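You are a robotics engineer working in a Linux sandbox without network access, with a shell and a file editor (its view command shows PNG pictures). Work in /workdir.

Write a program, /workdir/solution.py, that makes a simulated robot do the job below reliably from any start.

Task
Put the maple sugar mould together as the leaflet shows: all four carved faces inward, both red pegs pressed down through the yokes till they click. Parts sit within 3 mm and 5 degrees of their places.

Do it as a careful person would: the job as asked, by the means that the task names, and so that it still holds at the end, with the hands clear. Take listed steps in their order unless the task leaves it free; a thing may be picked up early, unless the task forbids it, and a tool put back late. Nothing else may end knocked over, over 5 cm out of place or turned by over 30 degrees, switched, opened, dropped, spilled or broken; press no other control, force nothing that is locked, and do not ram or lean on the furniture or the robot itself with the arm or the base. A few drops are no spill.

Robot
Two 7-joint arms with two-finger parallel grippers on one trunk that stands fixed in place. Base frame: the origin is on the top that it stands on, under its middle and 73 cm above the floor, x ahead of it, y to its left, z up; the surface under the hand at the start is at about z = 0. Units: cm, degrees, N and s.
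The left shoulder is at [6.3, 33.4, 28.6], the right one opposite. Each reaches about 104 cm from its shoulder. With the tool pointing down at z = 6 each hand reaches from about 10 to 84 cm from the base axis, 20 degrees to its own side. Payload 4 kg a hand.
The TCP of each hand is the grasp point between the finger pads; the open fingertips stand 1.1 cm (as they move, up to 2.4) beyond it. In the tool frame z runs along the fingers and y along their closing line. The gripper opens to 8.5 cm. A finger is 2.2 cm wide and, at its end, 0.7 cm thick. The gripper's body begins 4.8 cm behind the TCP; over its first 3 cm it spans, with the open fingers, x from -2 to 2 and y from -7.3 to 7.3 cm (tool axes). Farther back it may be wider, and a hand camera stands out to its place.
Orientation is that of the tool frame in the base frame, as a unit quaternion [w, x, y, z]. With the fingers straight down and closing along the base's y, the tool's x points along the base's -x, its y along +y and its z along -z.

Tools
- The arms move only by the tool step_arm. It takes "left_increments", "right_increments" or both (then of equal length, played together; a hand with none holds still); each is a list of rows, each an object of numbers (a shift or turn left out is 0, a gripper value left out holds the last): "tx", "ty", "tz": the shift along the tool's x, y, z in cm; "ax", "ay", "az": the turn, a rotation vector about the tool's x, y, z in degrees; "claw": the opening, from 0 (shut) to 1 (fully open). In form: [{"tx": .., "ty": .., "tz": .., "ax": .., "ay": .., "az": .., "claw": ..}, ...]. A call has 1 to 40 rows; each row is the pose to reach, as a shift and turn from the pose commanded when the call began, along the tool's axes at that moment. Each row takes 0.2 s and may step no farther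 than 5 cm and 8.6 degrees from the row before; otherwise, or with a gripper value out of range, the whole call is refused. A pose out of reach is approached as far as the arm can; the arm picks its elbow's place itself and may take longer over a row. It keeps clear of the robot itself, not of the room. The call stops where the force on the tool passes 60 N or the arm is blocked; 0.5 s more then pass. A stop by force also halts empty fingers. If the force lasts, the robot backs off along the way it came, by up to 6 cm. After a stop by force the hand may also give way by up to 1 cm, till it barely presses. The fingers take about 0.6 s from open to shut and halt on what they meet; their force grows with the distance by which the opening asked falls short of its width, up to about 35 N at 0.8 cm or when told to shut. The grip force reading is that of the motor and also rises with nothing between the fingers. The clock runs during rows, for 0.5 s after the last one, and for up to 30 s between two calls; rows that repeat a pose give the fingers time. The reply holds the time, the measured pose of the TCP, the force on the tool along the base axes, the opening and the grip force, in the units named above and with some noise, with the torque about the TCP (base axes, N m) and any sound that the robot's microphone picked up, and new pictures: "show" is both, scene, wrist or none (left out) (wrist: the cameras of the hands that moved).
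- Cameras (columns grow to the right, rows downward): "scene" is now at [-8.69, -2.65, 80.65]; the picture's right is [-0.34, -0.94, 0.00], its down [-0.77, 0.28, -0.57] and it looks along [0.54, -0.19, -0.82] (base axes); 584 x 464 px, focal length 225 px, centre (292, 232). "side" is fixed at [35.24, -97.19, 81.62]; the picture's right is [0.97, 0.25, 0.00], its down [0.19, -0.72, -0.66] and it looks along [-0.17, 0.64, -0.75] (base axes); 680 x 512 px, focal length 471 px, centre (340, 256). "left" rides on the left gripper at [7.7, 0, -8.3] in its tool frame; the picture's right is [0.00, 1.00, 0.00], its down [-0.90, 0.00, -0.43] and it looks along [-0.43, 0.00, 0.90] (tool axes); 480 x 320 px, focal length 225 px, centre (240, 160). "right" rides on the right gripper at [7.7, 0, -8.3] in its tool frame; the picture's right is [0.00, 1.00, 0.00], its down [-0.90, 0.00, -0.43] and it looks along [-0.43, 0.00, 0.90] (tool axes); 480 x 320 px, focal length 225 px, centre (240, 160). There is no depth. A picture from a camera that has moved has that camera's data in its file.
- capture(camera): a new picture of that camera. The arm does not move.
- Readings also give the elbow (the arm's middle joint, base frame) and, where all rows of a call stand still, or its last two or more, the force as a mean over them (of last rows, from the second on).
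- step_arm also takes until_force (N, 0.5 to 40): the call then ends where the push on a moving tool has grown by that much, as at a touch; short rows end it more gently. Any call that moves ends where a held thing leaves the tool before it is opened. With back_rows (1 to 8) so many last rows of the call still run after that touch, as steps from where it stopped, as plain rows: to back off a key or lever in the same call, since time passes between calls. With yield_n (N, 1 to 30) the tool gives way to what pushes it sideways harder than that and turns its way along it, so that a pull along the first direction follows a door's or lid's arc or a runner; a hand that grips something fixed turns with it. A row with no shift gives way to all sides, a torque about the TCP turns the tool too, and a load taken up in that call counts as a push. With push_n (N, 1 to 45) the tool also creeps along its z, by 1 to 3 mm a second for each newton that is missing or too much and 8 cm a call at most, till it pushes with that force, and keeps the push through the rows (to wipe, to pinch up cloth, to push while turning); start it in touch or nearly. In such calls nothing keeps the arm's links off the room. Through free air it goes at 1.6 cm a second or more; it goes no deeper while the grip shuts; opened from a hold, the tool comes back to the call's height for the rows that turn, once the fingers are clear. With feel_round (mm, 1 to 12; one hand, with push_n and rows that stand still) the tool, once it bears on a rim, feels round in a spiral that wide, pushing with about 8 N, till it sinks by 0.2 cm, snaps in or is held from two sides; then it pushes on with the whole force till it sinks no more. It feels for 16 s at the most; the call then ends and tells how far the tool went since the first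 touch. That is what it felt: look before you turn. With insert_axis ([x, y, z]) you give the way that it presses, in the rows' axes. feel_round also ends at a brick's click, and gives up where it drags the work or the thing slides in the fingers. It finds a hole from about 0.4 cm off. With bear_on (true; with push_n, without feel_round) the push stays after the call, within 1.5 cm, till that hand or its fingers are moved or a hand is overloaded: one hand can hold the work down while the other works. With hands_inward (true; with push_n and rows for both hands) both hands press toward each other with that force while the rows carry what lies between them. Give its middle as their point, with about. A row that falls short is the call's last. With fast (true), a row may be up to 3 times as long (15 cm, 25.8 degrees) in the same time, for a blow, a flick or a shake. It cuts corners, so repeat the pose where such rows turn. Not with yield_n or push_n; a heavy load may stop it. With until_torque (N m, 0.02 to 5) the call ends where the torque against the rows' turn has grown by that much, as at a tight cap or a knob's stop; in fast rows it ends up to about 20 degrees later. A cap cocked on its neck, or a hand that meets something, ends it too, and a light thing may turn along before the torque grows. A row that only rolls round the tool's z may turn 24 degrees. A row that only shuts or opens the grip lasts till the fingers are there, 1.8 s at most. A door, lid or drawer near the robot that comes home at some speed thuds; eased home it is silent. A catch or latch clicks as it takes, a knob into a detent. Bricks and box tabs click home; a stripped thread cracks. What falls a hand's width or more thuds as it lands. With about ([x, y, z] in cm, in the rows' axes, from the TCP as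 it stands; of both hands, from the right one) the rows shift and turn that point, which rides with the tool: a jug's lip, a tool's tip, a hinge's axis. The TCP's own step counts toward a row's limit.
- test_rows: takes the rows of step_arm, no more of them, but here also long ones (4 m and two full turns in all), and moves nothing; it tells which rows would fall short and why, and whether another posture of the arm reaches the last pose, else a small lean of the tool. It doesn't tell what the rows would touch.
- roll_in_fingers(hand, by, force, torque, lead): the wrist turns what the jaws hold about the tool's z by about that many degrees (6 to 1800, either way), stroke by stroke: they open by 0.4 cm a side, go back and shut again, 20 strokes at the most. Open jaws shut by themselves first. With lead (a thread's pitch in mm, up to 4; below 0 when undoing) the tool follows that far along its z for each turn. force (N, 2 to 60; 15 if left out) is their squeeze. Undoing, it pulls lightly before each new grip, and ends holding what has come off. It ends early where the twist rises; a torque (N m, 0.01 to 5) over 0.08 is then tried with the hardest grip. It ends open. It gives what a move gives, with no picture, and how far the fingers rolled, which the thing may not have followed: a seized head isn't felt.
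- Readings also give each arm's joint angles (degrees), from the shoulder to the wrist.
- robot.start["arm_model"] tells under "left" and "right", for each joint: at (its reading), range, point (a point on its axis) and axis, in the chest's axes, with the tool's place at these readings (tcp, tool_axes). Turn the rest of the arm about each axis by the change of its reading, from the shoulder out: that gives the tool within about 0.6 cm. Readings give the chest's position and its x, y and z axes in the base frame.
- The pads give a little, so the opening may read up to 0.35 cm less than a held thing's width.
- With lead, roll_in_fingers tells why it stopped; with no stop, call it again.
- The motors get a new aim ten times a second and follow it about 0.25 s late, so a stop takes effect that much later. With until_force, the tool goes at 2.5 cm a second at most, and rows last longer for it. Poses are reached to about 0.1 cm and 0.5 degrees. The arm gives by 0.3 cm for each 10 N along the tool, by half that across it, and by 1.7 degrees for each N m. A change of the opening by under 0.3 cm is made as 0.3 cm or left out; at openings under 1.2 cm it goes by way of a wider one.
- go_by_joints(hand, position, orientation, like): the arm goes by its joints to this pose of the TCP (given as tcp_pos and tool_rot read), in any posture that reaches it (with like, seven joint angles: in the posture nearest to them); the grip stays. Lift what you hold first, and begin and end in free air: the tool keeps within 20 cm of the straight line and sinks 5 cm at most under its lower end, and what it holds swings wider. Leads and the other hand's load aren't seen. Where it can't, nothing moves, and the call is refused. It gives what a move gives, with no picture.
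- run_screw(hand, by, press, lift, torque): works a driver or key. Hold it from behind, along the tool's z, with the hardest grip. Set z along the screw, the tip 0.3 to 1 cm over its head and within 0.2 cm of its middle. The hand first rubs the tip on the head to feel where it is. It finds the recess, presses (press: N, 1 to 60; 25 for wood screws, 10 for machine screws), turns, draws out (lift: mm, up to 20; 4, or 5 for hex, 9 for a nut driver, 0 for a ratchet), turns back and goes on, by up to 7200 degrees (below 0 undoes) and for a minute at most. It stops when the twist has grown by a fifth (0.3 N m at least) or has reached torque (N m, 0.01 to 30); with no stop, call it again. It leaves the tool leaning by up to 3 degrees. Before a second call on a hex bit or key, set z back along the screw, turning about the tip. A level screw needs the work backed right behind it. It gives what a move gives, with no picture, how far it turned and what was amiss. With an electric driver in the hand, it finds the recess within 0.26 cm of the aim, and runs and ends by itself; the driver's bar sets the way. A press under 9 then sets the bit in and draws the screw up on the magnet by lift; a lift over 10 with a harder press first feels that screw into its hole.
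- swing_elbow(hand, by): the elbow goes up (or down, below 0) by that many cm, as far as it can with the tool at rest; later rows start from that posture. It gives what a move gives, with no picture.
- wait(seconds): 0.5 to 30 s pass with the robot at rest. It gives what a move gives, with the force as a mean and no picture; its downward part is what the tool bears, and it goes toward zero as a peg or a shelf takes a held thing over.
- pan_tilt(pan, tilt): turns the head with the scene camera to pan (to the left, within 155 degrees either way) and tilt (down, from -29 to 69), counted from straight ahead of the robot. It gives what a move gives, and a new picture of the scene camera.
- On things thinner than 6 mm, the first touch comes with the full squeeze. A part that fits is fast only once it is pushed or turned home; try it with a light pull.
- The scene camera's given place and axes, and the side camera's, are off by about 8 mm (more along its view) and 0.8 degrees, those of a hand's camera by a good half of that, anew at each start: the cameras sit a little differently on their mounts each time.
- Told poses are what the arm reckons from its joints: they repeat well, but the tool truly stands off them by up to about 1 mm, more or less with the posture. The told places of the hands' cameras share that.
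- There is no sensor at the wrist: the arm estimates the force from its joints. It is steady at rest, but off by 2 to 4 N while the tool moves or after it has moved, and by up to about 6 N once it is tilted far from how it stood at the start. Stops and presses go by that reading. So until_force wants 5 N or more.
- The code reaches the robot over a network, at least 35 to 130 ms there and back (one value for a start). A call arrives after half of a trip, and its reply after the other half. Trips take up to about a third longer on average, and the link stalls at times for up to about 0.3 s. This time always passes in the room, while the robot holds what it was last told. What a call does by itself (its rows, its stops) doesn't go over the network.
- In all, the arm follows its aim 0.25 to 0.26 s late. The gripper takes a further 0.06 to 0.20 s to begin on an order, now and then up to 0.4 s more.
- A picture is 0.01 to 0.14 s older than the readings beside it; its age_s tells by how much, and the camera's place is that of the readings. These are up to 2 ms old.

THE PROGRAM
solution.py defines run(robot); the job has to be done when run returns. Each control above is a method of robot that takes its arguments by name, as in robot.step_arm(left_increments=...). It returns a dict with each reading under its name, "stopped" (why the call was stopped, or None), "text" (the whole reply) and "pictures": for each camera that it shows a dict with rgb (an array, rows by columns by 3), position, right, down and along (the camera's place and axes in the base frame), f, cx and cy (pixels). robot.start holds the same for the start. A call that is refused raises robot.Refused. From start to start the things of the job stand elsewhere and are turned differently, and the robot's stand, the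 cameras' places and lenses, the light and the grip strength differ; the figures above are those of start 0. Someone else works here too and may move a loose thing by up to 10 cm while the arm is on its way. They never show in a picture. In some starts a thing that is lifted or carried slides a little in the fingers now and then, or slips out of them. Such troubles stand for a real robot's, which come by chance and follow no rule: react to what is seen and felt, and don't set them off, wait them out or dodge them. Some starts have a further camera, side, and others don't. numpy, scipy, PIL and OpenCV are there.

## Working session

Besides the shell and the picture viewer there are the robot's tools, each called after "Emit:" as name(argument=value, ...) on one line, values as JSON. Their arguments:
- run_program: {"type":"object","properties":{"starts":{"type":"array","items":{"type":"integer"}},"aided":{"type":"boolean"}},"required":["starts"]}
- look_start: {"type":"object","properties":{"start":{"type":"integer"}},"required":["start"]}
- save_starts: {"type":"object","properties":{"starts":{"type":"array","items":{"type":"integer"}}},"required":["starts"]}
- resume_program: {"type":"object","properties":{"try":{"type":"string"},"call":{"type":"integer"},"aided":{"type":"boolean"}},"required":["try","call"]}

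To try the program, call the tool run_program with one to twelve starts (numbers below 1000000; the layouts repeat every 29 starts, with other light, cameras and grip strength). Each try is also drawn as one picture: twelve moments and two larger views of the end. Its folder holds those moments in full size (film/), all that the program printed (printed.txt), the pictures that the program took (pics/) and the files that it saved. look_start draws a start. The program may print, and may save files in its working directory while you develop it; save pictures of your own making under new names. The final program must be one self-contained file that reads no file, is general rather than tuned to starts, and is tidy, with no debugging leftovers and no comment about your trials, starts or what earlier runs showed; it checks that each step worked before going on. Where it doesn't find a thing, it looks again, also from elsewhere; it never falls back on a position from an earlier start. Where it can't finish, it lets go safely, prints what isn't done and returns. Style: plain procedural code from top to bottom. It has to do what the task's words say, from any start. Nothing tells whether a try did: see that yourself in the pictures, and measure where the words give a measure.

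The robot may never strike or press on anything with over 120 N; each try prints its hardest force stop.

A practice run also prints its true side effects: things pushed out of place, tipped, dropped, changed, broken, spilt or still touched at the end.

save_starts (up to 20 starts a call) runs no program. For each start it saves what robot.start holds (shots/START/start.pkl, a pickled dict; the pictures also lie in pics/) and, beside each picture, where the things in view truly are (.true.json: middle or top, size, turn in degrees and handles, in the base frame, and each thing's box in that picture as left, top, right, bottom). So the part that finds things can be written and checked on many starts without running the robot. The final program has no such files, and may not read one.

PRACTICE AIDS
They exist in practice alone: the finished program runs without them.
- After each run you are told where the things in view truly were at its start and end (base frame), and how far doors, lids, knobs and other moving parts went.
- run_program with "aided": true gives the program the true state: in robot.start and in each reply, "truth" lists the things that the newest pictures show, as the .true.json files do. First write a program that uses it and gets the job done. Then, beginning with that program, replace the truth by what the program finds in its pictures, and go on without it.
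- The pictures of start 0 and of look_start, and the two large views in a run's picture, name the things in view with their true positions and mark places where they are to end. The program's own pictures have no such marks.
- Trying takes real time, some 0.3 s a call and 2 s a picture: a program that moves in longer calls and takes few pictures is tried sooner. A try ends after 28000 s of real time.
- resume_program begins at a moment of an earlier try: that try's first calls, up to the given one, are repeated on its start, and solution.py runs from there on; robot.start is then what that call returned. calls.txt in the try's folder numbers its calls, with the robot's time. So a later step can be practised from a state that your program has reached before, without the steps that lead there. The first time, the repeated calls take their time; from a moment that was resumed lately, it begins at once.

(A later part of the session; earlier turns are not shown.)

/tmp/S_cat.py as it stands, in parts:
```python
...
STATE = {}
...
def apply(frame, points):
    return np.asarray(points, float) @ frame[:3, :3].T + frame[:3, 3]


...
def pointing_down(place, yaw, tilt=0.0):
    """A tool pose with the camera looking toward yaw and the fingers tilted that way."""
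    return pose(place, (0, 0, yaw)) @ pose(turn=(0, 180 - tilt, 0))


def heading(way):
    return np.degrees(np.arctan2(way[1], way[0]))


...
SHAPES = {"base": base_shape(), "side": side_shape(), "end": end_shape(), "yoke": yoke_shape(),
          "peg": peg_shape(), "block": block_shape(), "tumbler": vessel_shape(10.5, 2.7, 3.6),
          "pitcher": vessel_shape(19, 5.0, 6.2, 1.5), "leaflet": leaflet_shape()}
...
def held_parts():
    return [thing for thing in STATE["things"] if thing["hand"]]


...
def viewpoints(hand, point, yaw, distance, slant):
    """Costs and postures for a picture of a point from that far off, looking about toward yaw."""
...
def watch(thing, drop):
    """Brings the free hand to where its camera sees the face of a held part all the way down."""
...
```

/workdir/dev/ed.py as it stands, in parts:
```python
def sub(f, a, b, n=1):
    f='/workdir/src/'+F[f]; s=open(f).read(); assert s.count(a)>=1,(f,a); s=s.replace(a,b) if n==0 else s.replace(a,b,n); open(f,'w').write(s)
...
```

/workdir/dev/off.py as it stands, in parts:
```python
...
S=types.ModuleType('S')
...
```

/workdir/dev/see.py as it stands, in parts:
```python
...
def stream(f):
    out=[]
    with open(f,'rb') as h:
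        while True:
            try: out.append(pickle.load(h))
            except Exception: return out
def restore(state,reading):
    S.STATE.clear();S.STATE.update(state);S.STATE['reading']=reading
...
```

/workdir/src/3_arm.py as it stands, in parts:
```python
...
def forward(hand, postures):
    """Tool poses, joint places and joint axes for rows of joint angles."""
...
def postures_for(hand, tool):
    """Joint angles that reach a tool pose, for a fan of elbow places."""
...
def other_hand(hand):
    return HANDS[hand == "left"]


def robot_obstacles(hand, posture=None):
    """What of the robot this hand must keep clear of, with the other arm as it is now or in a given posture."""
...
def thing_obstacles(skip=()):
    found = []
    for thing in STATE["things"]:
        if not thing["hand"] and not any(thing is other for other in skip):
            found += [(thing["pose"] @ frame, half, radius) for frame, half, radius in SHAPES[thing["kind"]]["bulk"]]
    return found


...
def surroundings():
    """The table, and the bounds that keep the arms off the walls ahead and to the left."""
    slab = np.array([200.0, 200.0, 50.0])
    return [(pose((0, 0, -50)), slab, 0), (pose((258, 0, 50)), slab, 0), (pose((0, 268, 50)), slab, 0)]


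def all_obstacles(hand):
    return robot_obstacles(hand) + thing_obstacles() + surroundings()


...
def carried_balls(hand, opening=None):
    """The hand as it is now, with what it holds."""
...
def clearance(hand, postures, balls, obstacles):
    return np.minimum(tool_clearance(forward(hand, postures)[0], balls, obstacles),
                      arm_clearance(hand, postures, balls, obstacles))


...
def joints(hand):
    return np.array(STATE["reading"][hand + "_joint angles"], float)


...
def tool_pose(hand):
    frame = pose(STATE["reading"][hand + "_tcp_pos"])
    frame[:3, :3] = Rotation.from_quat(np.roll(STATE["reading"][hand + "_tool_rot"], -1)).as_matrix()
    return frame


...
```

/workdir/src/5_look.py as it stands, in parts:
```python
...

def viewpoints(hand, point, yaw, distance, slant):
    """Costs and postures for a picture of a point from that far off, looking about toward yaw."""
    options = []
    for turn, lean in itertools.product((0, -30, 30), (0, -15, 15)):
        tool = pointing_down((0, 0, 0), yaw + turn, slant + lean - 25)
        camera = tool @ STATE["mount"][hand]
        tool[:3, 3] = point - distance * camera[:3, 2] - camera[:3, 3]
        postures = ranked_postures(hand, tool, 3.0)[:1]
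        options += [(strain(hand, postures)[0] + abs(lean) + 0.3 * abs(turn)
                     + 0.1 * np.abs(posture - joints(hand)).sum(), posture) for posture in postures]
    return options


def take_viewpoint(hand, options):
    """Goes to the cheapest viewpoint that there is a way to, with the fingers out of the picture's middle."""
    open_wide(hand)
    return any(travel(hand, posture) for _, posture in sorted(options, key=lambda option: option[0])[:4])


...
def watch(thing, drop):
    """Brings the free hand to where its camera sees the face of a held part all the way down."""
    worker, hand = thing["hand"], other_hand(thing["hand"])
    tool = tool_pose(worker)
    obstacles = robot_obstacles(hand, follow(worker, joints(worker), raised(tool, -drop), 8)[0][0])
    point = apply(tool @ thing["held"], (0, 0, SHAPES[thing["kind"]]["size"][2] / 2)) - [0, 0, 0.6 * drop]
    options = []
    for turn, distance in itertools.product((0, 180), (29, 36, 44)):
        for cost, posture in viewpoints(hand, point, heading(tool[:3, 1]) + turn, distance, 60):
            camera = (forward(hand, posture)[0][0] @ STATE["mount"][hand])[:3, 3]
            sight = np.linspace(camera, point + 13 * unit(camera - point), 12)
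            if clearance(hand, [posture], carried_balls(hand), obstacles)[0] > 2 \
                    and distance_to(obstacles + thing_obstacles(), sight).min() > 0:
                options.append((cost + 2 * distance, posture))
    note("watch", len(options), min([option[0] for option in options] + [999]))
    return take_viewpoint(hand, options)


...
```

```bash
cd /workdir && cat src/6_plan.py src/7_work.py
```

```text
# ---------------------------------------------------------------- planning a move

# Where the pads may take each part: a point, the part's axis along which the fingers close, and a cost.
HOLDS = {"side": [((0, 0, 4.6), 1, 0), ((2.6, 0, 4.6), 1, 25), ((-2.6, 0, 4.6), 1, 25),
                  ((0, 0.7, 3.3), 2, 0), ((0, -0.7, 3.3), 2, 0)],
         "end": [((0, 0, 5.7), 1, 0), ((0, 0, 4), 1, 20), ((0, 0.75, 3.6), 0, 0), ((0, -0.75, 3.6), 0, 0)],
         "yoke": [((5.45, 0, 1.5), 1, 0), ((-5.45, 0, 1.5), 1, 0), ((4.3, 0, 2.8), 1, 20), ((-4.3, 0, 2.8), 1, 20),
                  ((0, 0, 1.5), 1, 0), ((0, 0.45, 1.5), 2, 0), ((0, -0.45, 1.5), 2, 0)],
         "peg": [((0, 0, HEAD), 1, 0), ((0.45, 0, HEAD), 1, 10), ((-0.45, 0, HEAD), 1, 10)]}
# The turns from upright in which a part may be set down to be taken anew.
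STAGED = {"side": [(0, 0, 0), (0, 90, 0), (0, -90, 0)], "end": [(0, 0, 0), (0, 90, 0), (0, -90, 0)],
          "yoke": [(0, 0, 0), (0, 90, 0)], "peg": [(0, 85.5, 0)]}
CARRY = 12.5
PEG_LET_GO = 0.6


def all_grips(kind):
    """Ways to hold a part: a hand, the tool's pose in the part's frame, the part's width there, and a cost."""
    found = []
    for (point, axis, cost), angle, flip in itertools.product(HOLDS[kind], range(-180, 180, 15), (0, 180)):
        thickness = SHAPES[kind]["size"][axis]
        across = pose(turn=((0, 0, 90), (0, 0, 0), (90, 0, 0))[axis])
        tool = pose(point) @ across @ pose(turn=(0, angle, 0)) @ pointing_down((0, 0, fingertip(thickness) - 0.7), flip)
        if tool_clearance(tool, hand_balls(thickness + 1), SHAPES[kind]["bulk"])[0] > 0.3:
            found += [{"hand": hand, "tool": tool, "width": thickness, "cost": cost, "stops": []} for hand in HANDS]
    return found


def twins(kind, frame):
    """The poses in which a part looks the same."""
    count = {"yoke": 2, "peg": 12}.get(kind, 1)
    return [frame @ pose(turn=(0, 0, 360 * k / count)) for k in range(count)]


def lean_cost(tool):
    """A hand should point down, and its fingers have to close about level."""
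    lean = np.degrees(np.arccos(np.clip(-tool[2, 2], -1, 1)))
    return 0.7 * lean + 8 * (lean > 5) + 100 * abs(tool[2, 1]) if lean < 66 and abs(tool[2, 1]) < 0.45 else np.inf


def lowest(kind, frame):
    return apply(frame, SHAPES[kind]["skin"])[:, 2].min()


def access(hand, tool, balls, near, rise, margin):
    """What it costs to come straight down to a tool pose, and the posture to come down from."""
    far = STATE["bounds"][hand]
    line = [raised(tool, rise * share) for share in np.linspace(0, 1, 9) ** 2]
    room = tool_clearance(line, balls, near).min()
    if room < margin or tool_clearance(line, balls, far).min() < 0.5:
        return np.inf, None
    postures, costs = postures_for(hand, tool), 0
    for stop in (line[0], line[5], line[7], line[8]):
        if not len(postures):
            return np.inf, None
        postures, fine = follow(hand, postures, stop, 5)
        fine &= within_range(hand, postures) & (arm_clearance(hand, postures, balls, near + far) > 1)
        postures, costs = postures[fine], np.maximum(costs, strain(hand, postures))[fine]
    if not len(postures):
        return np.inf, None
    failures = sum(hand == other and np.less(gap(tool, failed), (1, 5)).all() for other, failed in STATE["shunned"])
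    if failures > 1:
        return np.inf, None
    return costs.min() + 40 * max(0, margin + 0.7 - room) + 40 * failures, postures[costs.argmin()]


def reachable(thing, grips, frames, in_mould=False, most=999):
    """The grips that can hold a thing at one of these poses, the cheapest first.

    Each gets one more stop: the thing's pose there, the posture above it, and how far above that is.
    """
    near, table = thing_obstacles([thing]), surroundings()[:1]
    rise = max(6.5, CARRY - lowest(thing["kind"], frames[0]))
    play, margin = (0.7, 0.03) if in_mould else (1.6, 0.3)
    leans = [[lean_cost(frame @ grip["tool"]) for frame in frames] for grip in grips]
    found = []
    for grip, costs in sorted(zip(grips, leans), key=lambda pair: pair[0]["cost"] + min(pair[1])):
        best = np.inf, None
        for frame, lean in zip(frames, costs):
            tool = frame @ grip["tool"]
            if lean + 10 < best[0] and tool_clearance(tool, hand_balls(grip["width"]), table)[0] > 0.1:
                cost, posture = access(grip["hand"], tool, hand_balls(grip["width"] + play), near, rise, margin)
                if lean + cost < best[0]:
                    best = lean + cost, (frame, posture, rise)
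        if best[1]:
            found.append(dict(grip, cost=grip["cost"] + best[0], stops=grip["stops"] + [best[1]]))
        if len(found) >= most:
            break
    return sorted(found, key=lambda grip: grip["cost"])


def goals(kind, place):
    """The poses at which a part is let go in a place of the mould."""
    return twins(kind, raised(base_pose() @ place, PEG_LET_GO * (kind == "peg")))


def free_poses(thing, rest):
    """Poses of a resting part on bare spots of the table, the roomiest and most central first."""
    spots = grid((20, 26, 32, 38), range(-48, 49, 6), [0])
    obstacles = thing_obstacles([thing]) + fixed_robot()
    room = distance_to(obstacles, spots + [0, 0, 1])
    chosen = []
    for spot in spots[np.argsort(0.1 * np.linalg.norm(spots - [30, 0, 0], axis=1) - np.minimum(room, 13))]:
        if len(chosen) < 10 and all(np.linalg.norm(spot - other) > 9 for other in chosen):
            chosen.append(spot)
    frames = [pose(spot, (0, 0, yaw)) @ rest for spot in chosen for yaw in range(0, 360, 30)]
    return [frame for frame in frames if distance_to(obstacles, apply(frame, SHAPES[thing["kind"]]["skin"])).min() > 2.5]


def move_by_stage(thing, takes, places):
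    """A move to a free spot from which the part can be taken to the mould, or at least stands better."""
    kind = thing["kind"]
    gives = [grip for place in places for grip in reachable(thing, all_grips(kind), goals(kind, place), True)]
    makeshift = None
    for turn in STAGED[kind]:
        options = []
        for frame in free_poses(thing, resting(kind, turn)):
            for first in reachable(thing, takes, twins(kind, frame), most=2)[:1]:
                if thing["pose"][2, 2] < 0.9 and (not makeshift or first["cost"] < makeshift["cost"] - 20):
                    makeshift = first
                options += [(first["cost"] + second["cost"], first)
                            for second in reachable(thing, gives, twins(kind, frame), most=2)[:1]]
            if len(options) >= 12:
                break
        if options:
            return min(options, key=lambda option: option[0])[1]
    return makeshift


def plan_move(kind):
    """The next move for a part of this kind: the part, the grip with its stops, and the place or None for a free spot."""
    parts, places = held_parts() or loose_ones(kind), free_places(kind)
    takes = [[{"hand": part["hand"], "tool": inverse(part["held"]), "width": part["width"], "cost": 0, "stops": []}]
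             if part["hand"] else reachable(part, all_grips(kind), twins(kind, part["pose"])) for part in parts]
    direct = {(i, j): grip for i, j in itertools.product(range(len(parts)), range(len(places))) if parts[i]["kind"] == kind
              for grip in reachable(parts[i], takes[i], goals(kind, places[j]), True, 8)[:1]}
    if direct:
        i, j = min(direct, key=lambda pair: 1.1 * direct[pair]["cost"]
                   + direct.get((1 - pair[0], 1 - pair[1]), {"cost": 400})["cost"])
        return parts[i], direct[i, j], places[j]
    for part, grips in zip(parts, takes):
        grip = move_by_stage(part, grips, free_places(part["kind"]))
        if grip:
            return part, grip, None
    return None


# ---------------------------------------------------------------- taking a part


def true_tool(view, wanted):
    """The pose to ask for so that the tool comes to the wanted one, going by what a fit made of this view."""
    return tool_pose(view["hand"]) @ inverse(view_tool(view)) @ wanted


def step_down_to(hand, target):
    """The arm ignores very small changes of its aim, so each aim is reached from a little above."""
    return move(hand, raised(target, 0.4), target, stride=1.5)


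def come_above(hand, posture):
    """Takes a hand to where its work begins, by way of its parking place if need be."""
    arrived = make_room(hand) and travel(hand, posture)
    if arrived is None:
        arrived = park(hand) and travel(hand, posture)
    STATE["no way"] = arrived is None
    return arrived


def check_around(view):
    """Tells whether the loose things in a picture still stand where they did."""
    things = [thing for thing in loose_ones(*LOOSE, "tumbler") if np.linalg.norm(thing["pose"][:3, 3] - eye(view)[:3, 3]) < 42]
    before = [thing["pose"] for thing in things]
    fit([dict(view)], [(thing, NUDGED) for thing in things], (4, 3, 2))
    for thing, frame in zip(things, before):
        thing["pose"] = frame
    note("around", [(t["kind"], round(t["match"], 2), int(t["count"])) for t in things if t["count"] > 60])
    return is_as_known(things, 0.25)


def refit(view, thing):
    """Brings a loose part's pose up to date; tells whether it is still about where it was."""
    before = thing["pose"]
    fit([view], [(thing, NUDGED)], (6, 4, 3, 2, 1.5))
    note("refit", thing["kind"], twist(inverse(before) @ thing["pose"]), thing["match"], thing["count"])
    return thing["match"] > 0.35 and is_as_known([thing], 0.45 if thing["kind"] == "peg" else 0.6)


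def is_held(thing):
    return width(thing["hand"]) > thing["width"] - 0.6


def pick(thing, grip):
    """Takes a part and lifts it clear of everything; tells whether it is in the hand."""
    hand, (thing["pose"], posture, rise) = grip["hand"], grip["stops"][0]
    set_opening(hand, grip["width"] + 1.6)
    if not come_above(hand, posture):
        return False
    view = look(hand)
    if not (refit(view, thing) and check_around(view)):
        return False
    for height in (4, 0):
        target = true_tool(view, raised(thing["pose"] @ grip["tool"], height))
        if not move(hand, raised(target, 1.5), target, stride=0.6, until_force=10):
            return False
        view = look(hand)
        if not refit(view, thing) and (height or thing["match"] < 0.2):
            return False
    set_opening(hand, 0)
    off = twist(inverse(view_tool(view)) @ thing["pose"] @ grip["tool"])
    note("picked", off, width(hand))
    if abs(width(hand) - grip["width"]) > 0.45:
        set_opening(hand, grip["width"] + 1.6)
        return False
    held = pose(off[:3] * [1, 0, 1], off[3:] * [0, 1, 0]) @ inverse(grip["tool"])
    thing.update(hand=hand, gripped=held, held=held, width=grip["width"])
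    start = tool_pose(hand)
    move(hand, raised(start, 3), stride=0.6) and move(hand, raised(start, rise), stride=1.5)
    return is_held(thing)


def find_slide(views, thing):
    """Finds whether a part has slid or turned between the pads."""
    pads = pose((0, 0, fingertip(thing["width"]) - 0.7))

    def fit_from(x, z, angle):
        thing["held"] = pads @ pose((x, 0, z), (0, angle, 0)) @ inverse(pads) @ thing["gripped"]
        fit([dict(view, told=view["told"] @ view["jitter"], jitter=np.eye(4)) for view in views], [(thing, SLID)])
        skin = apply(pose_in(views[0], thing), SHAPES[thing["kind"]]["skin"])
        is_free = not any(is_inside(apply(inverse(part["pose"]), skin), SHAPES[part["kind"]]["solids"], 0.25).any()
                          for part in of_kind("base") + placed_parts())
        return is_free * thing["match"] * thing["count"] / (thing["count"] + 30), thing["count"], thing["held"]

    fits = [fit_from(0, 0, 0)]
    if thing["match"] < 0.72:
        fits += [fit_from(*start) for start in grid((-0.6, 0, 0.6), (-0.6, 0, 0.6, 1.2), range(-18, 19, 6))]
    merit, count, held = max(fits, key=lambda entry: entry[0] + 0.06 * (entry is fits[0]))
    slide = twist(held @ inverse(thing["gripped"]))
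    slid = merit > 0.45 and farthest(thing["kind"], held, thing["gripped"]) > 0.2
    note("SLID" if slid else "held", slide, merit, fits[0][0], count, len(fits))
    if slid:
        thing["gripped"] = pose(slide[:3] * [1, 0, 1], slide[3:] * [0, 1, 0]) @ thing["gripped"]


def look_at_held(thing, may_slide=True):
    """The working hand's picture, after the part and the mould were fitted to it and to the watching hand's."""
    views = [look(thing["hand"])]
    if thing["watched"]:
        views.append(dict(look(other_hand(thing["hand"])), partner=views[0]))
    if may_slide:
        fit_mould(views)
        find_slide(views, thing)
    thing["held"] = thing["gripped"]
    fit_mould(views, [(thing, WATCHED if thing["watched"] else FIRM)])
    return views[0]


def let_go(thing, play, rise):
    """Opens the fingers a little and takes the hand straight up."""
    hand = thing["hand"]
    thing.update(pose=tool_pose(hand) @ thing["held"], hand=None)
    set_opening(hand, thing["width"] + play)
    start = tool_pose(hand)
    return move(hand, raised(start, 2.5), stride=0.6) and move(hand, raised(start, rise), stride=1.5)


def put_down(thing, grip):
    """Sets a held part on the table; tells whether it stands there as meant."""
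    hand, (frame, posture, rise) = thing["hand"], grip["stops"][-1]
    if not (come_above(hand, posture) and is_held(thing)):
        return False
    thing["watched"] = watch(thing, rise)
    if not (is_held(thing) and check_around(look_at_held(thing))):
        return False
    target = frame @ inverse(thing["held"])
    if not (move(hand, raised(target, 1), stride=1, until_force=8) and is_held(thing)):
        return False
    move(hand, raised(target, -0.2), stride=0.1, until_force=6)
    note("put down", tool_pose(hand)[2, 3] - target[2, 3])
    if not is_held(thing) or tool_pose(hand)[2, 3] > target[2, 3] + 0.6:
        return False
    let_go(thing, 1.6, rise)
    thing["pose"] = frame
    return refit(look(hand), thing)


# ---------------------------------------------------------------- putting a part in its place

# How high above its place a part first has to fit between the others.
ENTRY = {"side": 0.8, "end": 5.8, "yoke": 1.0, "peg": 7.7}
# Shifts of the aim, along the part's x and y, for one try after another.
TRIES = [(0, 0), (0, 0), (0.08, 0), (-0.08, 0), (0, 0.08), (0, -0.08), (0.1, 0.1), (-0.1, -0.1), (0.1, -0.1),
         (-0.1, 0.1)]


def seat_for(kind, goal):
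    """Where a part has to enter, going by how the parts that take it stand."""
    if kind == "side":
        return goal
    if kind == "peg":
        holes = [apply(yoke["pose"], (0, 0, 3)) for yoke in of_kind("yoke")]
        hole = min(holes, key=lambda hole: np.linalg.norm(hole - goal[:3, 3]))
        return pose((*(hole - goal[:3, 3])[:2], 0)) @ goal
    slots = []
    for side in of_kind("side"):
        along = apply(inverse(base_pose() @ side["place"]), goal[:3, 3])[0]
        slots.append(apply(inverse(goal) @ side["pose"], (along, 0, 6.6)))
    (x, y, _), (length, skew, _) = (slots[0] + slots[1]) / 2, slots[0] - slots[1]
    return goal @ pose((x, y, 0), (0, 0, np.degrees(np.arctan(skew / length))))


def look_at_work(thing):
    """The working hand's picture after a fit; None if the part or the mould is no longer there."""
    if not is_held(thing):
        return None
    view = look_at_held(thing)
    note("mould", [(round(t["match"], 2), int(t["count"])) for t in of_kind("base") + placed_parts() + [thing]], twist(thing["held"] @ inverse(thing["gripped"])))
    others = [part for part in placed_parts() if part["kind"] != "peg"]
    return view if is_as_known(of_kind("base"), 0.4) and is_as_known(others, 0.25) else None


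def put_in(thing, grip, place):
    """Lowers a held part into its place and lets go; tells whether it sits there."""
    hand, kind, (goal, posture, rise) = thing["hand"], thing["kind"], grip["stops"][-1]
    goal = inverse(base_pose()) @ goal
    entry = ENTRY[kind] - PEG_LET_GO * (kind == "peg")
    if not (come_above(hand, posture) and is_held(thing)):
        return False
    thing["watched"] = watch(thing, rise)
    view = look_at_work(thing)
    for number, shift in enumerate(TRIES):
        for height in (1.6, 0.9)[number > 0:] + (0.5,):
            if not view:
                return False
            wanted = seat_for(kind, base_pose() @ goal) @ pose((*shift, entry + height))
            note("miss", twist(inverse(view_tool(view) @ thing["held"]) @ wanted))
            target = true_tool(view, wanted @ inverse(thing["held"]))
            view = step_down_to(hand, target) and (look_at_work(thing) if height > 0.5 else view)
        start = tool_pose(hand)
        note("last", twist(inverse(start @ thing["held"]) @ target @ thing["held"]))
        if view and move(hand, raised(start, -1.0), stride=0.1, until_force=7):
            move(hand, raised(start, -0.6 - entry), stride=0.25, until_force=8)
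        view = look_at_work(thing)
        if not view:
            return False
        off = twist(inverse(base_pose() @ goal) @ view_tool(view) @ thing["held"])
        note("down", number, off, force(hand))
        if off[2] < 0.25 and np.abs(off[3:5]).max() < 3:
            break
        view = move(hand, raised(start, 1.2), stride=0.5) and look_at_work(thing)
    else:
        return False
    let_go(thing, 0.7, rise)
    thing["place"] = place
    refind_mould([look(each) for each in HANDS if each == hand or thing["watched"]])
    return thing["place"] is place


def pressing_tools(top):
    """Tool poses that set the lowest edge of the shut fingertips on a point, the most upright first."""
    for tilt, yaw in itertools.product((0, 15, -15, 30, -30), range(0, 360, 30)):
        yield pointing_down(top, yaw, tilt) @ pose((-1.0 * np.sign(tilt), 0, -fingertip(0)))


def press(peg):
    """Presses a peg down with the shut fingertips; tells whether it has clicked home."""
    options = []
    top = apply(base_pose() @ peg["place"], (0, 0, 9.5))
    for tool, hand in itertools.product(pressing_tools(top), HANDS):
        cost, posture = access(hand, tool, hand_balls(0), thing_obstacles([peg]), 7, 0.2)
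        options += [(cost + lean_cost(tool) + 0.05 * np.abs(posture - joints(hand)).sum(), hand, tool, posture)
                    for _ in range(posture is not None)]
    if not options:
        return False
    _, hand, tool, posture = min(options, key=lambda option: option[0])
    STATE["trying"] = [(hand, tool)]
    tool = inverse(base_pose()) @ tool
    set_opening(hand, 0)
    if not come_above(hand, posture):
        return False
    view = look(hand)
    fit_mould([view])
    if not is_as_known(of_kind("base"), 0.5):
        return False
    home = true_tool(view, base_pose() @ tool)
    step_down_to(hand, raised(home, 1.6))
    for preload in (0, 0.4):
        move(hand, raised(home, -0.3), stride=0.1, until_force=6)
        note("touch", tool_pose(hand)[2, 3] - home[2, 3], force(hand))
        if preload:
            move(hand, raised(tool_pose(hand), -preload), stride=0.1)
        move(hand, raised(tool_pose(hand), -2.4), stride=0.1, until_force=38)
        peg["clicked"] = "snap" in STATE["reading"]["text"] or "click" in STATE["reading"]["text"]
        note("pressed", tool_pose(hand)[2, 3] - home[2, 3], force(hand), peg["clicked"], list(STATE["reading"])[-6:])
        move(hand, raised(home, 1.2), stride=0.5)
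        if peg["clicked"]:
            break
    move(hand, raised(home, 7))
    return peg["clicked"]


# ---------------------------------------------------------------- the job

MOST_STEPS, MOST_FAILURES = 70, 14


def next_step():
    """Does the next thing that the mould needs; tells whether that went as meant."""
    for peg in placed_parts():
        if peg["kind"] == "peg" and not peg["clicked"] and not held_parts():
            return press(peg)
    kind = next(kind for kind in PLACES if free_places(kind))
    for part in loose_ones(kind):
        if not part["faced"]:
            find_carving(part)
    plan = plan_move(kind)
    if not plan:
        note("NO PLAN", kind)
        return False
    part, grip, place = plan
    note("plan", kind, grip["hand"], grip["cost"], twist(grip["tool"]), "stage" if place is None else "mould", twist(grip["stops"][-1][0]))
    STATE["trying"] = [(grip["hand"], stop[0] @ grip["tool"]) for stop in grip["stops"]]
    if not (part["hand"] or pick(part, grip)):
        return False
    return put_down(part, grip) if place is None else put_in(part, grip, place)


def back_off():
    """After a failure: notes where it was and what fell, and takes the hands up from among the things."""
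    STATE["shunned"] += STATE["trying"]
    hands = [hand for hand, _ in STATE["trying"][:1]]
    STATE["spot"] = np.r_[tool_pose(hands[0])[:2, 3], 0] if hands else base_pose()[:3, 3]
    forget([part for part in held_parts() if not is_held(part)])
    for hand in hands:
        move(hand, raised(tool_pose(hand), max(0, 21 - tool_pose(hand)[2, 3])), stride=1.5)


def is_done():
    return not any(map(free_places, PLACES)) and all(peg["clicked"] for peg in of_kind("peg"))


def run(robot):
    get_ready(robot)
    sure, failures = False, 0
    for _ in range(MOST_STEPS):
        STATE.update({"trying": [], "no way": False})
        if not sure:
            sure = find_everything()
        elif is_done():
            refind_mould(look_round(base_pose()[:3, 3], 34))
            if is_done():
                break
            STATE["spot"], sure = base_pose()[:3, 3], False
        elif not next_step():
            note("FAILED")
            back_off()
            failures += 1
            is_over_mould = held_parts() and np.linalg.norm(STATE["spot"] - base_pose()[:3, 3]) < 14
            sure = STATE["no way"] or is_over_mould and refind_mould([look(hand) for hand in HANDS])
            if failures > STOP_AFTER:
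                break
    for hand in HANDS:
        park(hand)
    print("Done." if is_done() else "Not done.", failures)
```

```bash
cd /workdir && cat dev/devtail.py dev/build.sh dev/ed.py dev/lg.sh dev/see.py dev/replay.py; cat /tmp/w.py; cat /tmp/i.py; ls; ls tries 2>/dev/null | tail
```

```text
# ---- dev only
import pickle, time, copy
np.set_printoptions(precision=3, suppress=True, linewidth=200)
LOG, CALLS = [], [0]
def note(*a):
    LOG.append(f"[{CALLS[0]} {STATE['reading']['time']:.0f}s] " + " ".join(f"{x:.3f}" if isinstance(x, float) else str(x).replace("np.float64", "") for x in a))
    open("log.txt", "a").write(LOG[-1] + "\n")
_call, _look, _run = call, look, run
def snapshot():
    return copy.deepcopy({k: v for k, v in STATE.items() if k not in ("robot", "reading")})
def call(control, **k):
    pickle.dump(snapshot(), STATES); STATES.flush()
    try:
        r = _call(control, **k)
    except STATE["robot"].Refused as e:
        CALLS[0] += 1; note("REFUSED", control, str(e)[:150], *([joints(k["hand"]), np.array(k["like"])] if "like" in k else [])); raise
    CALLS[0] += 1
    if control == "capture":
        pickle.dump((CALLS[0], k["camera"], r["pictures"][k["camera"]], {a: b for a, b in STATE["reading"].items() if a not in ("pictures", "truth")} | {"truth": r.get("truth")}, snapshot()), PICS); PICS.flush()
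    else:
        if r["stopped"]: note("STOP", control, r["stopped"][:120])
        for line in r["text"].split("\n"):
            if "sound" in line or "heard" in line or "out of reach" in line: note("SOUND", line[:160])
    return r
def run(robot):
    global PICS, STATES
    PICS, STATES = open("pics.pkl", "wb"), open("states.pkl", "wb")
    t0 = time.process_time()
    _run(robot)
    note("cpu", time.process_time() - t0)
STOP_AFTER = 7
#!/bin/bash
cd /workdir; cat src/*.py dev/devtail.py "$@" > solution.py; python3 -c "import solution"
def sub(f, a, b, n=1):
    f='/workdir/src/'+F[f]; s=open(f).read(); assert s.count(a)>=1,(f,a); s=s.replace(a,b) if n==0 else s.replace(a,b,n); open(f,'w').write(s)
def between(f, a, b, new):
    f='/workdir/src/'+F[f]; s=open(f).read(); i=s.index(a); j=s.index(b,i) if b else len(s); open(f,'w').write(s[:i]+new+s[j:])
F={1:'1_head.py',2:'2_shapes.py',3:'3_arm.py',4:'4_vision.py',5:'5_look.py',6:'6_plan.py',7:'7_work.py'}
#!/bin/bash
# lg.sh RUN [from to]: short log
awk -v a=${2:-0} -v b=${3:-99999} '{n=substr($1,2)+0; if(n>=a&&n<=b) print}' $1/log.txt | grep -v -E "\] (${X:-around|mould|miss|refit|last|found|seated\?|carving|picked|touch|pressed|placed|held|watch})" | sed -E 's/ +/ /g; s/step_arm stopped in row/row/; s/: the force on the tool changed.*//' | cut -c1-${W:-150}
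# see.py run_dir call... [-s scale] [-c cols] [-n no overlay] : pictures of a try with the program's belief after the picture
import sys,pickle,numpy as np,cv2
sys.path.insert(0,'/workdir/dev')
from off import *
def stream(f):
    out=[]
    with open(f,'rb') as h:
        while True:
            try: out.append(pickle.load(h))
            except Exception: return out
def restore(state,reading):
    S.STATE.clear();S.STATE.update(state);S.STATE['reading']=reading
if __name__=='__main__':
    a=sys.argv[1:]; sc=1.3; cols=2; over=True
    if '-s' in a: i=a.index('-s'); sc=float(a[i+1]); del a[i:i+2]
    if '-c' in a: i=a.index('-c'); cols=int(a[i+1]); del a[i:i+2]
    if '-n' in a: a.remove('-n'); over=False
    P=stream(a[0]+'/pics.pkl'); ST=stream(a[0]+'/states.pkl')
    if len(a)==1: print([(p[0],p[1][0]) for p in P]); sys.exit()
    ims=[]
    for c in map(int,a[1:]):
        n,hand,pic,reading,state=min(P,key=lambda p:abs(p[0]-c))
        after=ST[n] if n<len(ST) else state
        restore(after,reading)
        v=S.make_view(hand,pic)
        if '-z' in sys.argv: pass
        im=draw(v,[t for t in S.STATE['things'] if t['kind'] not in('leaflet',)] if over else [],sc=sc,cover=False).copy()
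        cv2.putText(im,f'{n} {hand}',(4,16),0,.55,(0,255,255),1); ims.append(im)
    sheet(ims,min(cols,len(ims)),'/tmp/a.png')
# replay.py RUN... : runs look_at_held over the recorded pictures of held parts
import sys; sys.path.insert(0,'/workdir/dev')
from see import *
import copy,os
out=[]
S.note=lambda *a: out.append(a)
for run in sys.argv[1:]:
    P=stream(run+'/pics.pkl'); grip=None; line=''
    for i,(n,hand,pic,reading,state) in enumerate(P):
        held=[t for t in state['things'] if t['hand']]
        if not held:
            if line: print(line); line=''
            grip=None; continue
        if held[0]['hand']!=hand: continue
        restore(copy.deepcopy(state),reading); t=S.held_parts()[0]
        pair=i+1<len(P) and P[i+1][0]==n+1 and P[i+1][1]!=hand
        t['watched']=pair and not os.environ.get('OWN')
        if grip is None: grip=t['gripped']; first=grip; line=f'{run[5:]} {t["kind"]}:'
        t['gripped']=grip; t['held']=grip
        pics={hand:pic}
        if pair: pics[P[i+1][1]]=P[i+1][2]
        S.look=lambda h:S.make_view(h,pics[h])
        z=(S.tool_pose(hand)@grip)[2,3]; deep={'end':(2,6),'peg':(1,7)}.get(t['kind'],(0,0)); near=np.linalg.norm(S.tool_pose(hand)[:2,3]-S.base_pose()[:2,3])<14
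        if near and z<deep[1]: line+=' _'; continue
        out.clear(); S.look_at_held(t); grip=t['gripped']; a=out[0]
        line+=(f' [{n}]({a[1][0]:.2f},{a[1][2]:.2f},{a[1][4]:.1f})m{a[2]:.2f}/{a[3]:.2f}' if a[0]=='SLID' else f' {a[2]*10:.0f}')+('' if pair else 'u')
    if line: print(line)
import sys; sys.path.insert(0,'/workdir/dev')
from see import *
import copy,re
S.note=lambda *a:print('  ',*a)
def fake_travel(hand,goal):
    t0=time.time(); r=S.route(hand,goal); 
    if r:
        qs=[S.joints(hand)]+r; L=np.concatenate([S.joint_line(a,b) for a,b in zip(qs,qs[1:])]); T=S.forward(hand,L)[0]
        print('   route',len(r),'len',len(L)*3,'direct',int(np.abs(goal-S.joints(hand)).max()),'z',T[:,2,3].min().round(),T[:,2,3].max().round(),f'{time.time()-t0:.1f}s')
    else: print('   none',f'{time.time()-t0:.1f}s')
    return bool(r) or None
S.travel=fake_travel; S.set_opening=lambda h,o:S.STATE['reading'].update({h+'_width':o})
for run in sys.argv[1:]:
    P=stream(run+'/pics.pkl'); prev=False
    for i,(n,hand,pic,reading,state) in enumerate(P):
        held=[t for t in state['things'] if t['hand']==hand]
        if held and not prev and not held[0]['watched']:
            restore(copy.deepcopy(state),dict(reading)); t=S.held_parts()[0]
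            print(run,n,t['kind'],hand,S.tool_pose(hand)[:3,3],round(S.heading(S.tool_pose(hand)[:3,1])))
            S.watch(t,10)
        prev=any(t['hand'] for t in state['things'])
P=stream('runs/010_start1/pics.pkl');ST=stream('runs/010_start1/states.pkl')
p=P[-1];restore(ST[p[0]],p[3]);S.STATE['reading']['right_width']=3.6
for h in S.HANDS: fake_travel(h,S.STATE['park'][h])
import sys;sys.path.insert(0,'dev')
from off import *
def fake(n):
    st=pickle.load(open(f'shots/{n}/start.pkl','rb'))
    class R: start=st
    S.move=lambda *a,**k:True
    S.get_ready(R); S.STATE['things']=[S.new_thing(t['kind'],t['pose']) for t in truth(n)]
def solve():
    out=[]
    for _ in range(16):
        kinds=[k for k in S.PLACES if S.free_places(k) and S.loose_ones(k)]
        if not kinds: break
        kind=kinds[0]; p=S.plan_move(kind)
        if not p:
            out.append(kind+'-NONE'); t=S.loose_ones(kind)[0]; t['place']=S.free_places(kind)[0]; t['pose']=S.base_pose()@t['place']; continue
        t,g,pl=p; tilt=[round(np.degrees(np.arccos(np.clip(-(s[0]@g['tool'])[2,2],-1,1)))) for s in g['stops']]
        out.append(f"{kind[0]}{g['hand'][0].upper()}{g['cost']:.0f}"+(f"/{tilt[0]},{tilt[1]}" if max(tilt) else '')+('*' if pl is None else ''))
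        t['pose']=g['stops'][-1][0]; t['place']=pl
    return out
if __name__=='__main__':
  for n in map(int,sys.argv[1:]):
    fake(n);t0=time.time(); out=solve()
    print(n,' '.join(out),f'{time.time()-t0:.0f}s',flush=True)
dev
pics
runs
shots
solution.py
src
start0
```

```bash
cd /workdir && dev/build.sh && ls runs && cat dev/off.py && export OMP_NUM_THREADS=1 && timeout 500 python3 /tmp/w.py runs/010_start{2,27,24,0,1,3} 2>&1 | tail -60
```

```text
003_start0
004_start13
005_start1
005_start16
005_start17
005_start2
005_start25
005_start9
006_start27
006_start4
006_start5
006_start8
007_start11
007_start24
007_start4
007_start7
008_start11
008_start2
008_start24
008_start27
008_start6
008_start7
009_start11
009_start2
009_start24
009_start27
010_start0
010_start1
010_start2
010_start24
010_start27
010_start3
import pickle,numpy as np,sys,glob,json,cv2,time,types
np.set_printoptions(precision=3,suppress=True,linewidth=170)
S=types.ModuleType('S')
import os
src=''.join(open(f).read() for f in sorted(glob.glob('/workdir/src/*.py')))
open('/tmp/S_cat.py','w').write(src);cv2.setNumThreads(1)
S.note=lambda *a:print(*a) if os.environ.get("V") else None
exec(compile(src,'/tmp/S_cat.py','exec'),S.__dict__)
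KIND={'mould base':'base','mould side':'side','mould end':'end','notched yoke':'yoke','locking peg':'peg','peg block':'block','plastic tumbler':'tumbler','water pitcher':'pitcher','leaflet':'leaflet'}
def truth(n):
    out={}
    for f in glob.glob(f'/workdir/shots/{n%29}/pics/*.true.json'):
        for t in json.load(open(f))['things']:
            if t['name'] in KIND: out[(t['name'],tuple(t['centre']))]=t
    return [thing_of(t) for t in out.values()]
def thing_of(t):
    k=KIND[t['name']]
    return dict(kind=k,hand=None,held=None,pose=S.pose((*t['centre'][:2],t['foot_top_z'][0]),(0,0,t['yaw']+(90 if k=='yoke' else 0)))@S.pose((2.45*(k=='pitcher'),0,0)))
def load(n):
    V,st=pickle.load(open(glob.glob(f'/workdir/runs/00[5-9]_start{n}/survey.pkl')[0],'rb'))
    S.STATE.clear();S.STATE.update(things=[],wall=58.,askew={h:np.eye(4) for h in S.HANDS},mount={})
    S.read_arm_models(st)
    for h in S.HANDS:
        t=np.mean([S.twist(S.inverse(v['tool'])@S.camera_pose(v['pic'])) for v in V if v['hand']==h],0); S.STATE['mount'][h]=S.pose(t[:3],t[3:])
    views=[]
    for v in V:
        S.STATE['reading']={**{h+'_joint angles':v['joints'][h] for h in S.HANDS},**{h+'_width':v['width'] for h in S.HANDS}}
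        views.append(S.make_view(v['hand'],v['pic']))
    return views
def draw(view,things,sc=2,cover=True):
    im=np.clip(view['image'],0,255).astype(np.uint8)[:,:,::-1].copy()
    if cover: im[view['cover']<900]=im[view['cover']<900]*.6+np.array([100,0,0])
    im=cv2.resize(im,None,fx=sc,fy=sc,interpolation=cv2.INTER_CUBIC)
    for t in things:
        p,w,tr=S.clear_edges(view,t)
        if len(p)==0: continue
        u=S.project(view,S.apply(S.pose_in(view,t),p))[0]
        for a,b in zip(u,tr):
            x,y=((a+.5)*sc-.5).round().astype(int); 
            if sc>3: cv2.circle(im,(int(x),int(y)),1,(0,255,0) if b>.5 else (255,255,0),-1)
            else: im[y,x]=(0,255,0) if b>.5 else (255,255,0)
    return im[::-1,::-1]
def sheet(ims,cols,out):
    ims=list(ims)
    while len(ims)%cols: ims.append(ims[0]*0)
    cv2.imwrite(out,np.vstack([np.hstack(ims[i:i+cols]) for i in range(0,len(ims),cols)]))
def show(t): 
    p=t['pose'];return f"{t['kind']}({p[0,3]:.2f},{p[1,3]:.2f},{np.degrees(np.arctan2(p[1,0],p[0,0])):.1f}) m{t.get('match',0):.2f} n{t.get('count',0):.0f}"
runs/010_start2 106 side right [15.68  9.41 18.53] -19
   watch 6 141.73083092602033
   none 0.9s
   none 1.1s
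   none 1.1s
   none 1.0s
runs/010_start2 519 peg right [20.1 12.1 22.8] -20
   watch 2 152.82167366952703
   none 1.8s
   none 1.5s
runs/010_start27 388 yoke left [ 20.71 -24.06  15.8 ] 176
   watch 7 131.22235641415267
   none 0.8s
   route 2 len 108 direct 87 z 22.0 35.0 0.3s
runs/010_start24 75 side right [22.05 -4.22 18.81] 0
   watch 3 119.47152570759441
   none 2.0s
   none 1.7s
   none 2.4s
runs/010_start0 104 side right [18.14 -8.15 18.8 ] 1
   watch 1 183.31473941837157
   none 2.1s
runs/010_start3 131 end right [ 15.15 -15.5   19.85] -23
   watch 6 164.93330706539447
   none 2.0s
   none 2.1s
   none 2.1s
   none 1.8s
runs/010_start3 288 yoke right [14.94 -9.48 15.62] -23
   watch 9 142.01057848859443
   none 2.1s
   route 2 len 93 direct 83 z 34.0 46.0 0.2s
   route 3 len 213 direct 198 z 14.0 35.0 1.1s
   route 2 len 114 direct 81 z 25.0 41.0 1.0s
```

```bash
cd /workdir && export OMP_NUM_THREADS=1 && cat > /tmp/w2.py <<'E'
import sys; sys.path.insert(0,'/workdir/dev')
from see import *
import copy,re
S.note=lambda *a:print('  ',*a)
def fake_take(hand,options):
    print('  now',S.joints(hand),'worker',S.joints(S.other_hand(hand)), S.clearance(hand,[S.joints(hand)],S.carried_balls(hand),S.all_obstacles(hand)))
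    for c,p in sorted(options,key=lambda o:o[0])[:5]:
        T=S.forward(hand,p)[0][0]
        print('   ',round(c),p.round(),T[:3,3].round(),T[:3,2].round(2),S.clearance(hand,[p],S.carried_balls(hand),S.all_obstacles(hand)).round(1))
S.take_viewpoint=fake_take
for run,call in (('runs/010_start2',106),('runs/010_start24',75),('runs/010_start0',104),('runs/010_start3',131)):
    P=stream(run+'/pics.pkl')
    n,hand,pic,reading,state=[p for p in P if p[0]==call][0]
    restore(copy.deepcopy(state),dict(reading)); t=S.held_parts()[0]
    print(run,n,t['kind'],hand,S.tool_pose(hand)[:3,3],round(S.heading(S.tool_pose(hand)[:3,1])))
    S.watch(t,10)
E
python3 /tmp/w2.py
```

```text
runs/010_start2 106 side right [15.68  9.41 18.53] -19
   watch 6 141.73083092602033
  now [ -33.5   -2.3    2.1  100.8    0.    81.6 -129.5] worker [74.2 45.9 -2.2 67.8 -1.2 96.3 -5.3] [5.429]
    142 [100.  20. -66. 119.  35.  88.  17.] [-5. 13. 25.] [ 0.54 -0.19 -0.82] [3.2]
    151 [  20.  -50. -106.  127.   -0.   54.   74.] [-1. 12. 17.] [ 0.72 -0.25 -0.64] [3.4]
    157 [ 35. -38. -89. 106.  -4.  82.  79.] [-11.  15.  29.] [ 0.54 -0.19 -0.82] [4.5]
    164 [  25.  -50. -107.  116.   -2.   68.   70.] [-8. 14. 19.] [ 0.72 -0.25 -0.64] [4.1]
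    179 [ 31. -64. -93. 103. -15.  85.  83.] [-15.  17.  21.] [ 0.72 -0.25 -0.64] [4.6]
runs/010_start24 75 side right [22.05 -4.22 18.81] 0
   watch 3 119.47152570759441
  now [ -48.    -1.8  -11.9  100.4   -0.4   81.6 -128.5] worker [ 60.6  12.   -0.2 117.4   0.3  50.7  29.5] [7.323]
    119 [ 94.  40. -15.  77.  32.  92.  35.] [ 10. -11.  22.] [ 0.49  0.29 -0.82] [3.9]
    154 [ 97.  56. -24.  67.  44. 107.  25.] [  8. -13.  18.] [ 0.66  0.39 -0.64] [3.1]
    189 [ 31. -53. -94. 123.  -4.  58.  88.] [-5. 11. 21.] [ 0.67 -0.38 -0.64] [4.1]
runs/010_start0 104 side right [18.14 -8.15 18.8 ] 1
   watch 1 183.31473941837157
  now [ -36.1   -2.3   -0.2  100.8   -0.2   81.4 -129.2] worker [ 60.5   5.7  -3.6 125.5   0.6  48.9  26.5] [7.32]
    183 [ -18.  -69. -102.   66.  -17.   96.   83.] [-13.  -9.  21.] [ 0.77  0.01 -0.64] [5.]
runs/010_start3 131 end right [ 15.15 -15.5   19.85] -23
   watch 6 164.93330706539447
  now [ -23.8   -2.7   11.3  101.3    0.3   81.4 -129.7] worker [ 61.2   5.7  -2.4 125.5   1.2  63.8   3. ] [7.317]
    165 [ -36.  -73. -104.   61.  -18.   90.   86.] [ -2. -18.  18.] [ 0.76  0.1  -0.64] [4.6]
    166 [ -39.  -63. -100.   55.  -27.   99.   91.] [ -5. -19.  26.] [ 0.57  0.07 -0.82] [4.5]
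    180 [   2.  -60. -105.   90.   -7.   71.   88.] [-14.  -4.  22.] [ 0.71 -0.3  -0.64] [4.3]
    182 [ -38.  -74. -106.   45.  -19.  103.   80.] [ -8. -19.  20.] [ 0.76  0.1  -0.64] [5.4]
    190 [ 43. -49. -85. 136.   0.  36. 101.] [-4.  9. 22.] [ 0.46 -0.61 -0.64] [3.4]
```

```bash
cd /workdir/dev && export OMP_NUM_THREADS=1 && cp -r ../src /tmp/src_ctx4 && python3 - <<'E'
from ed import *
sub(5,'def viewpoints(hand, point, yaw, distance, slant):','def viewpoints(hand, point, yaw, distance, slant, turns=(0, -30, 30)):')
sub(5,'itertools.product((0, -30, 30), (0, -15, 15))','itertools.product(turns, (0, -15, 15))')
sub(5,'abs(lean) + 0.3 * abs(turn)','abs(lean) + turn ** 2 / 100')
sub(5,'heading(tool[:3, 1]) + turn, distance, 60):','heading(tool[:3, 1]) + turn, distance, 60, range(-60, 61, 20)):')
sub(5,'key=lambda option: option[0])[:4])','key=lambda option: option[0])[:10])')
E
cd ..; time python3 /tmp/w.py runs/010_start{2,27,24,0,1,3} 2>&1 | tail -60
```

```text
runs/010_start2 106 side right [15.68  9.41 18.53] -19
   watch 9 141.73083092602033
   none 0.9s
   none 1.1s
   none 1.2s
   none 1.1s
   none 1.0s
   none 1.3s
   route 1 len 105 direct 101 z 21.0 36.0 0.0s
runs/010_start2 519 peg right [20.1 12.1 22.8] -20
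   watch 5 124.46695534754124
   none 1.7s
   none 1.8s
   none 1.7s
   none 1.5s
   none 1.7s
runs/010_start27 388 yoke left [ 20.71 -24.06  15.8 ] 176
   watch 7 131.22235641415267
   none 0.9s
   route 2 len 108 direct 87 z 22.0 35.0 0.3s
runs/010_start24 75 side right [22.05 -4.22 18.81] 0
   watch 12 121.71475584602045
   none 2.1s
   route 1 len 105 direct 100 z 18.0 35.0 0.0s
runs/010_start0 104 side right [18.14 -8.15 18.8 ] 1
   watch 14 114.3667496689269
   route 1 len 84 direct 78 z 25.0 35.0 0.0s
runs/010_start3 131 end right [ 15.15 -15.5   19.85] -23
   watch 7 142.43092754115054
   none 2.4s
   none 2.4s
   none 2.1s
   none 1.9s
   none 2.2s
   none 2.2s
   none 1.9s
runs/010_start3 288 yoke right [14.94 -9.48 15.62] -23
   watch 10 142.0812878835303
   none 2.5s
   none 2.3s
   none 2.4s
   none 1.9s
   none 2.3s
   none 2.2s
   none 2.0s
   none 2.3s
   none 2.1s
   none 2.1s
   route 3 len 213 direct 198 z 14.0 35.0 1.1s
   route 2 len 114 direct 81 z 25.0 41.0 1.1s
real	1m2.616s
user	1m2.313s
sys	0m0.280s
```

```bash
cd /workdir && export OMP_NUM_THREADS=1 && cat > /tmp/w3.py <<'E'
import sys; sys.path.insert(0,'/workdir/dev')
from see import *
import copy,re,itertools
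for run,call in (('runs/010_start3',131),('runs/010_start2',519)):
    P=stream(run+'/pics.pkl')
    n,hand,pic,reading,state=[p for p in P if p[0]==call][0]
    restore(copy.deepcopy(state),dict(reading)); t=S.held_parts()[0]
    print([ (x['kind'],x['pose'][:2,3].round().tolist()) for x in S.STATE['things'] if x['kind'] in S.BYSTANDERS])
    tool0=S.tool_pose(hand); h=S.other_hand(hand)
    point = S.apply(tool0 @ t["held"], (0, 0, S.SHAPES[t["kind"]]["size"][2] / 2)) - [0, 0, 6]
    for turn,dist,sl in itertools.product((-60,-30,0,30,60),(29,40),(45,60)):
        yaw=S.heading(tool0[:3,1])+180+turn
        tool = S.pointing_down((0, 0, 0), yaw, sl - 25); camera = tool @ S.STATE["mount"][h]
        tool[:3, 3] = point - dist * camera[:3, 2] - camera[:3, 3]
        q=S.postures_for(h,tool)
        r=[S.clearance(h,q,S.carried_balls(h),o).max().round(1) for o in (S.robot_obstacles(h),S.thing_obstacles(),S.surroundings())] if len(q) else ''
        print(round(yaw),dist,sl,tool[:3,3].round(),len(q),*r)
E
python3 /tmp/w3.py
```

```text
[('tumbler', [54.0, -35.0]), ('tumbler', [51.0, -44.0]), ('tumbler', [54.0, -53.0]), ('pitcher', [50.0, -15.0]), ('leaflet', [51.0, 20.0])]
97 29 45 [ 16. -26.  25.] 0
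97 29 60 [ 17. -30.  22.] 0
97 40 45 [ 17. -34.  33.] 0
97 40 60 [ 18. -39.  28.] 0
127 29 45 [ 21. -24.  25.] 0
127 29 60 [ 24. -27.  22.] 0
127 40 45 [ 26. -31.  33.] 0
127 40 60 [ 29. -35.  28.] 0
157 29 45 [ 25. -20.  25.] 21 -0.8 14.0 18.3
157 29 60 [ 28. -21.  22.] 0
157 40 45 [ 32. -23.  33.] 0
157 40 60 [ 37. -25.  28.] 0
187 29 45 [ 25. -15.  25.] 27 -3.0 11.8 16.8
187 29 60 [ 29. -14.  22.] 22 1.0 4.2 6.2
187 40 45 [ 33. -14.  33.] 21 3.9 15.3 9.0
187 40 60 [ 38. -13.  28.] 11 4.5 7.9 -3.3
217 29 45 [ 23. -10.  25.] 25 -4.4 15.9 21.0
217 29 60 [26. -7. 22.] 22 -0.8 11.3 12.4
217 40 45 [30. -5. 33.] 21 1.6 16.7 14.7
217 40 60 [34. -2. 28.] 19 5.4 11.1 4.8
[('tumbler', [49.0, -20.0]), ('tumbler', [46.0, -29.0]), ('tumbler', [49.0, -38.0]), ('pitcher', [45.0, 0.0]), ('leaflet', [47.0, 36.0])]
100 29 45 [22.  2. 26.] 29 -2.1 11.9 21.4
100 29 60 [23. -2. 23.] 22 -0.7 9.8 20.8
100 40 45 [23. -6. 34.] 17 -5.6 17.0 20.3
100 40 60 [ 24. -11.  29.] 0
130 29 45 [27.  4. 26.] 25 -1.0 9.8 19.0
130 29 60 [29.  1. 23.] 20 -2.1 5.4 12.1
130 40 45 [32. -2. 34.] 14 -1.6 13.8 14.0
130 40 60 [35. -6. 29.] 0
160 29 45 [30.  9. 26.] 23 -1.9 10.6 12.8
160 29 60 [33.  7. 23.] 19 2.8 5.0 2.7
160 40 45 [37.  6. 34.] 16 3.5 12.9 5.4
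160 40 60 [42.  4. 29.] 0
190 29 45 [31. 14. 26.] 28 -2.9 8.4 11.8
190 29 60 [34. 15. 23.] 23 1.9 1.2 1.3
190 40 45 [38. 15. 34.] 22 6.0 11.8 4.1
190 40 60 [43. 16. 29.] 14 4.4 4.9 -8.1
220 29 45 [28. 19. 26.] 29 -3.7 13.4 14.4
220 29 60 [31. 21. 23.] 27 1.4 6.4 8.3
220 40 45 [34. 24. 34.] 25 5.4 14.2 10.5
220 40 60 [38. 27. 29.] 22 5.7 4.9 1.0
```

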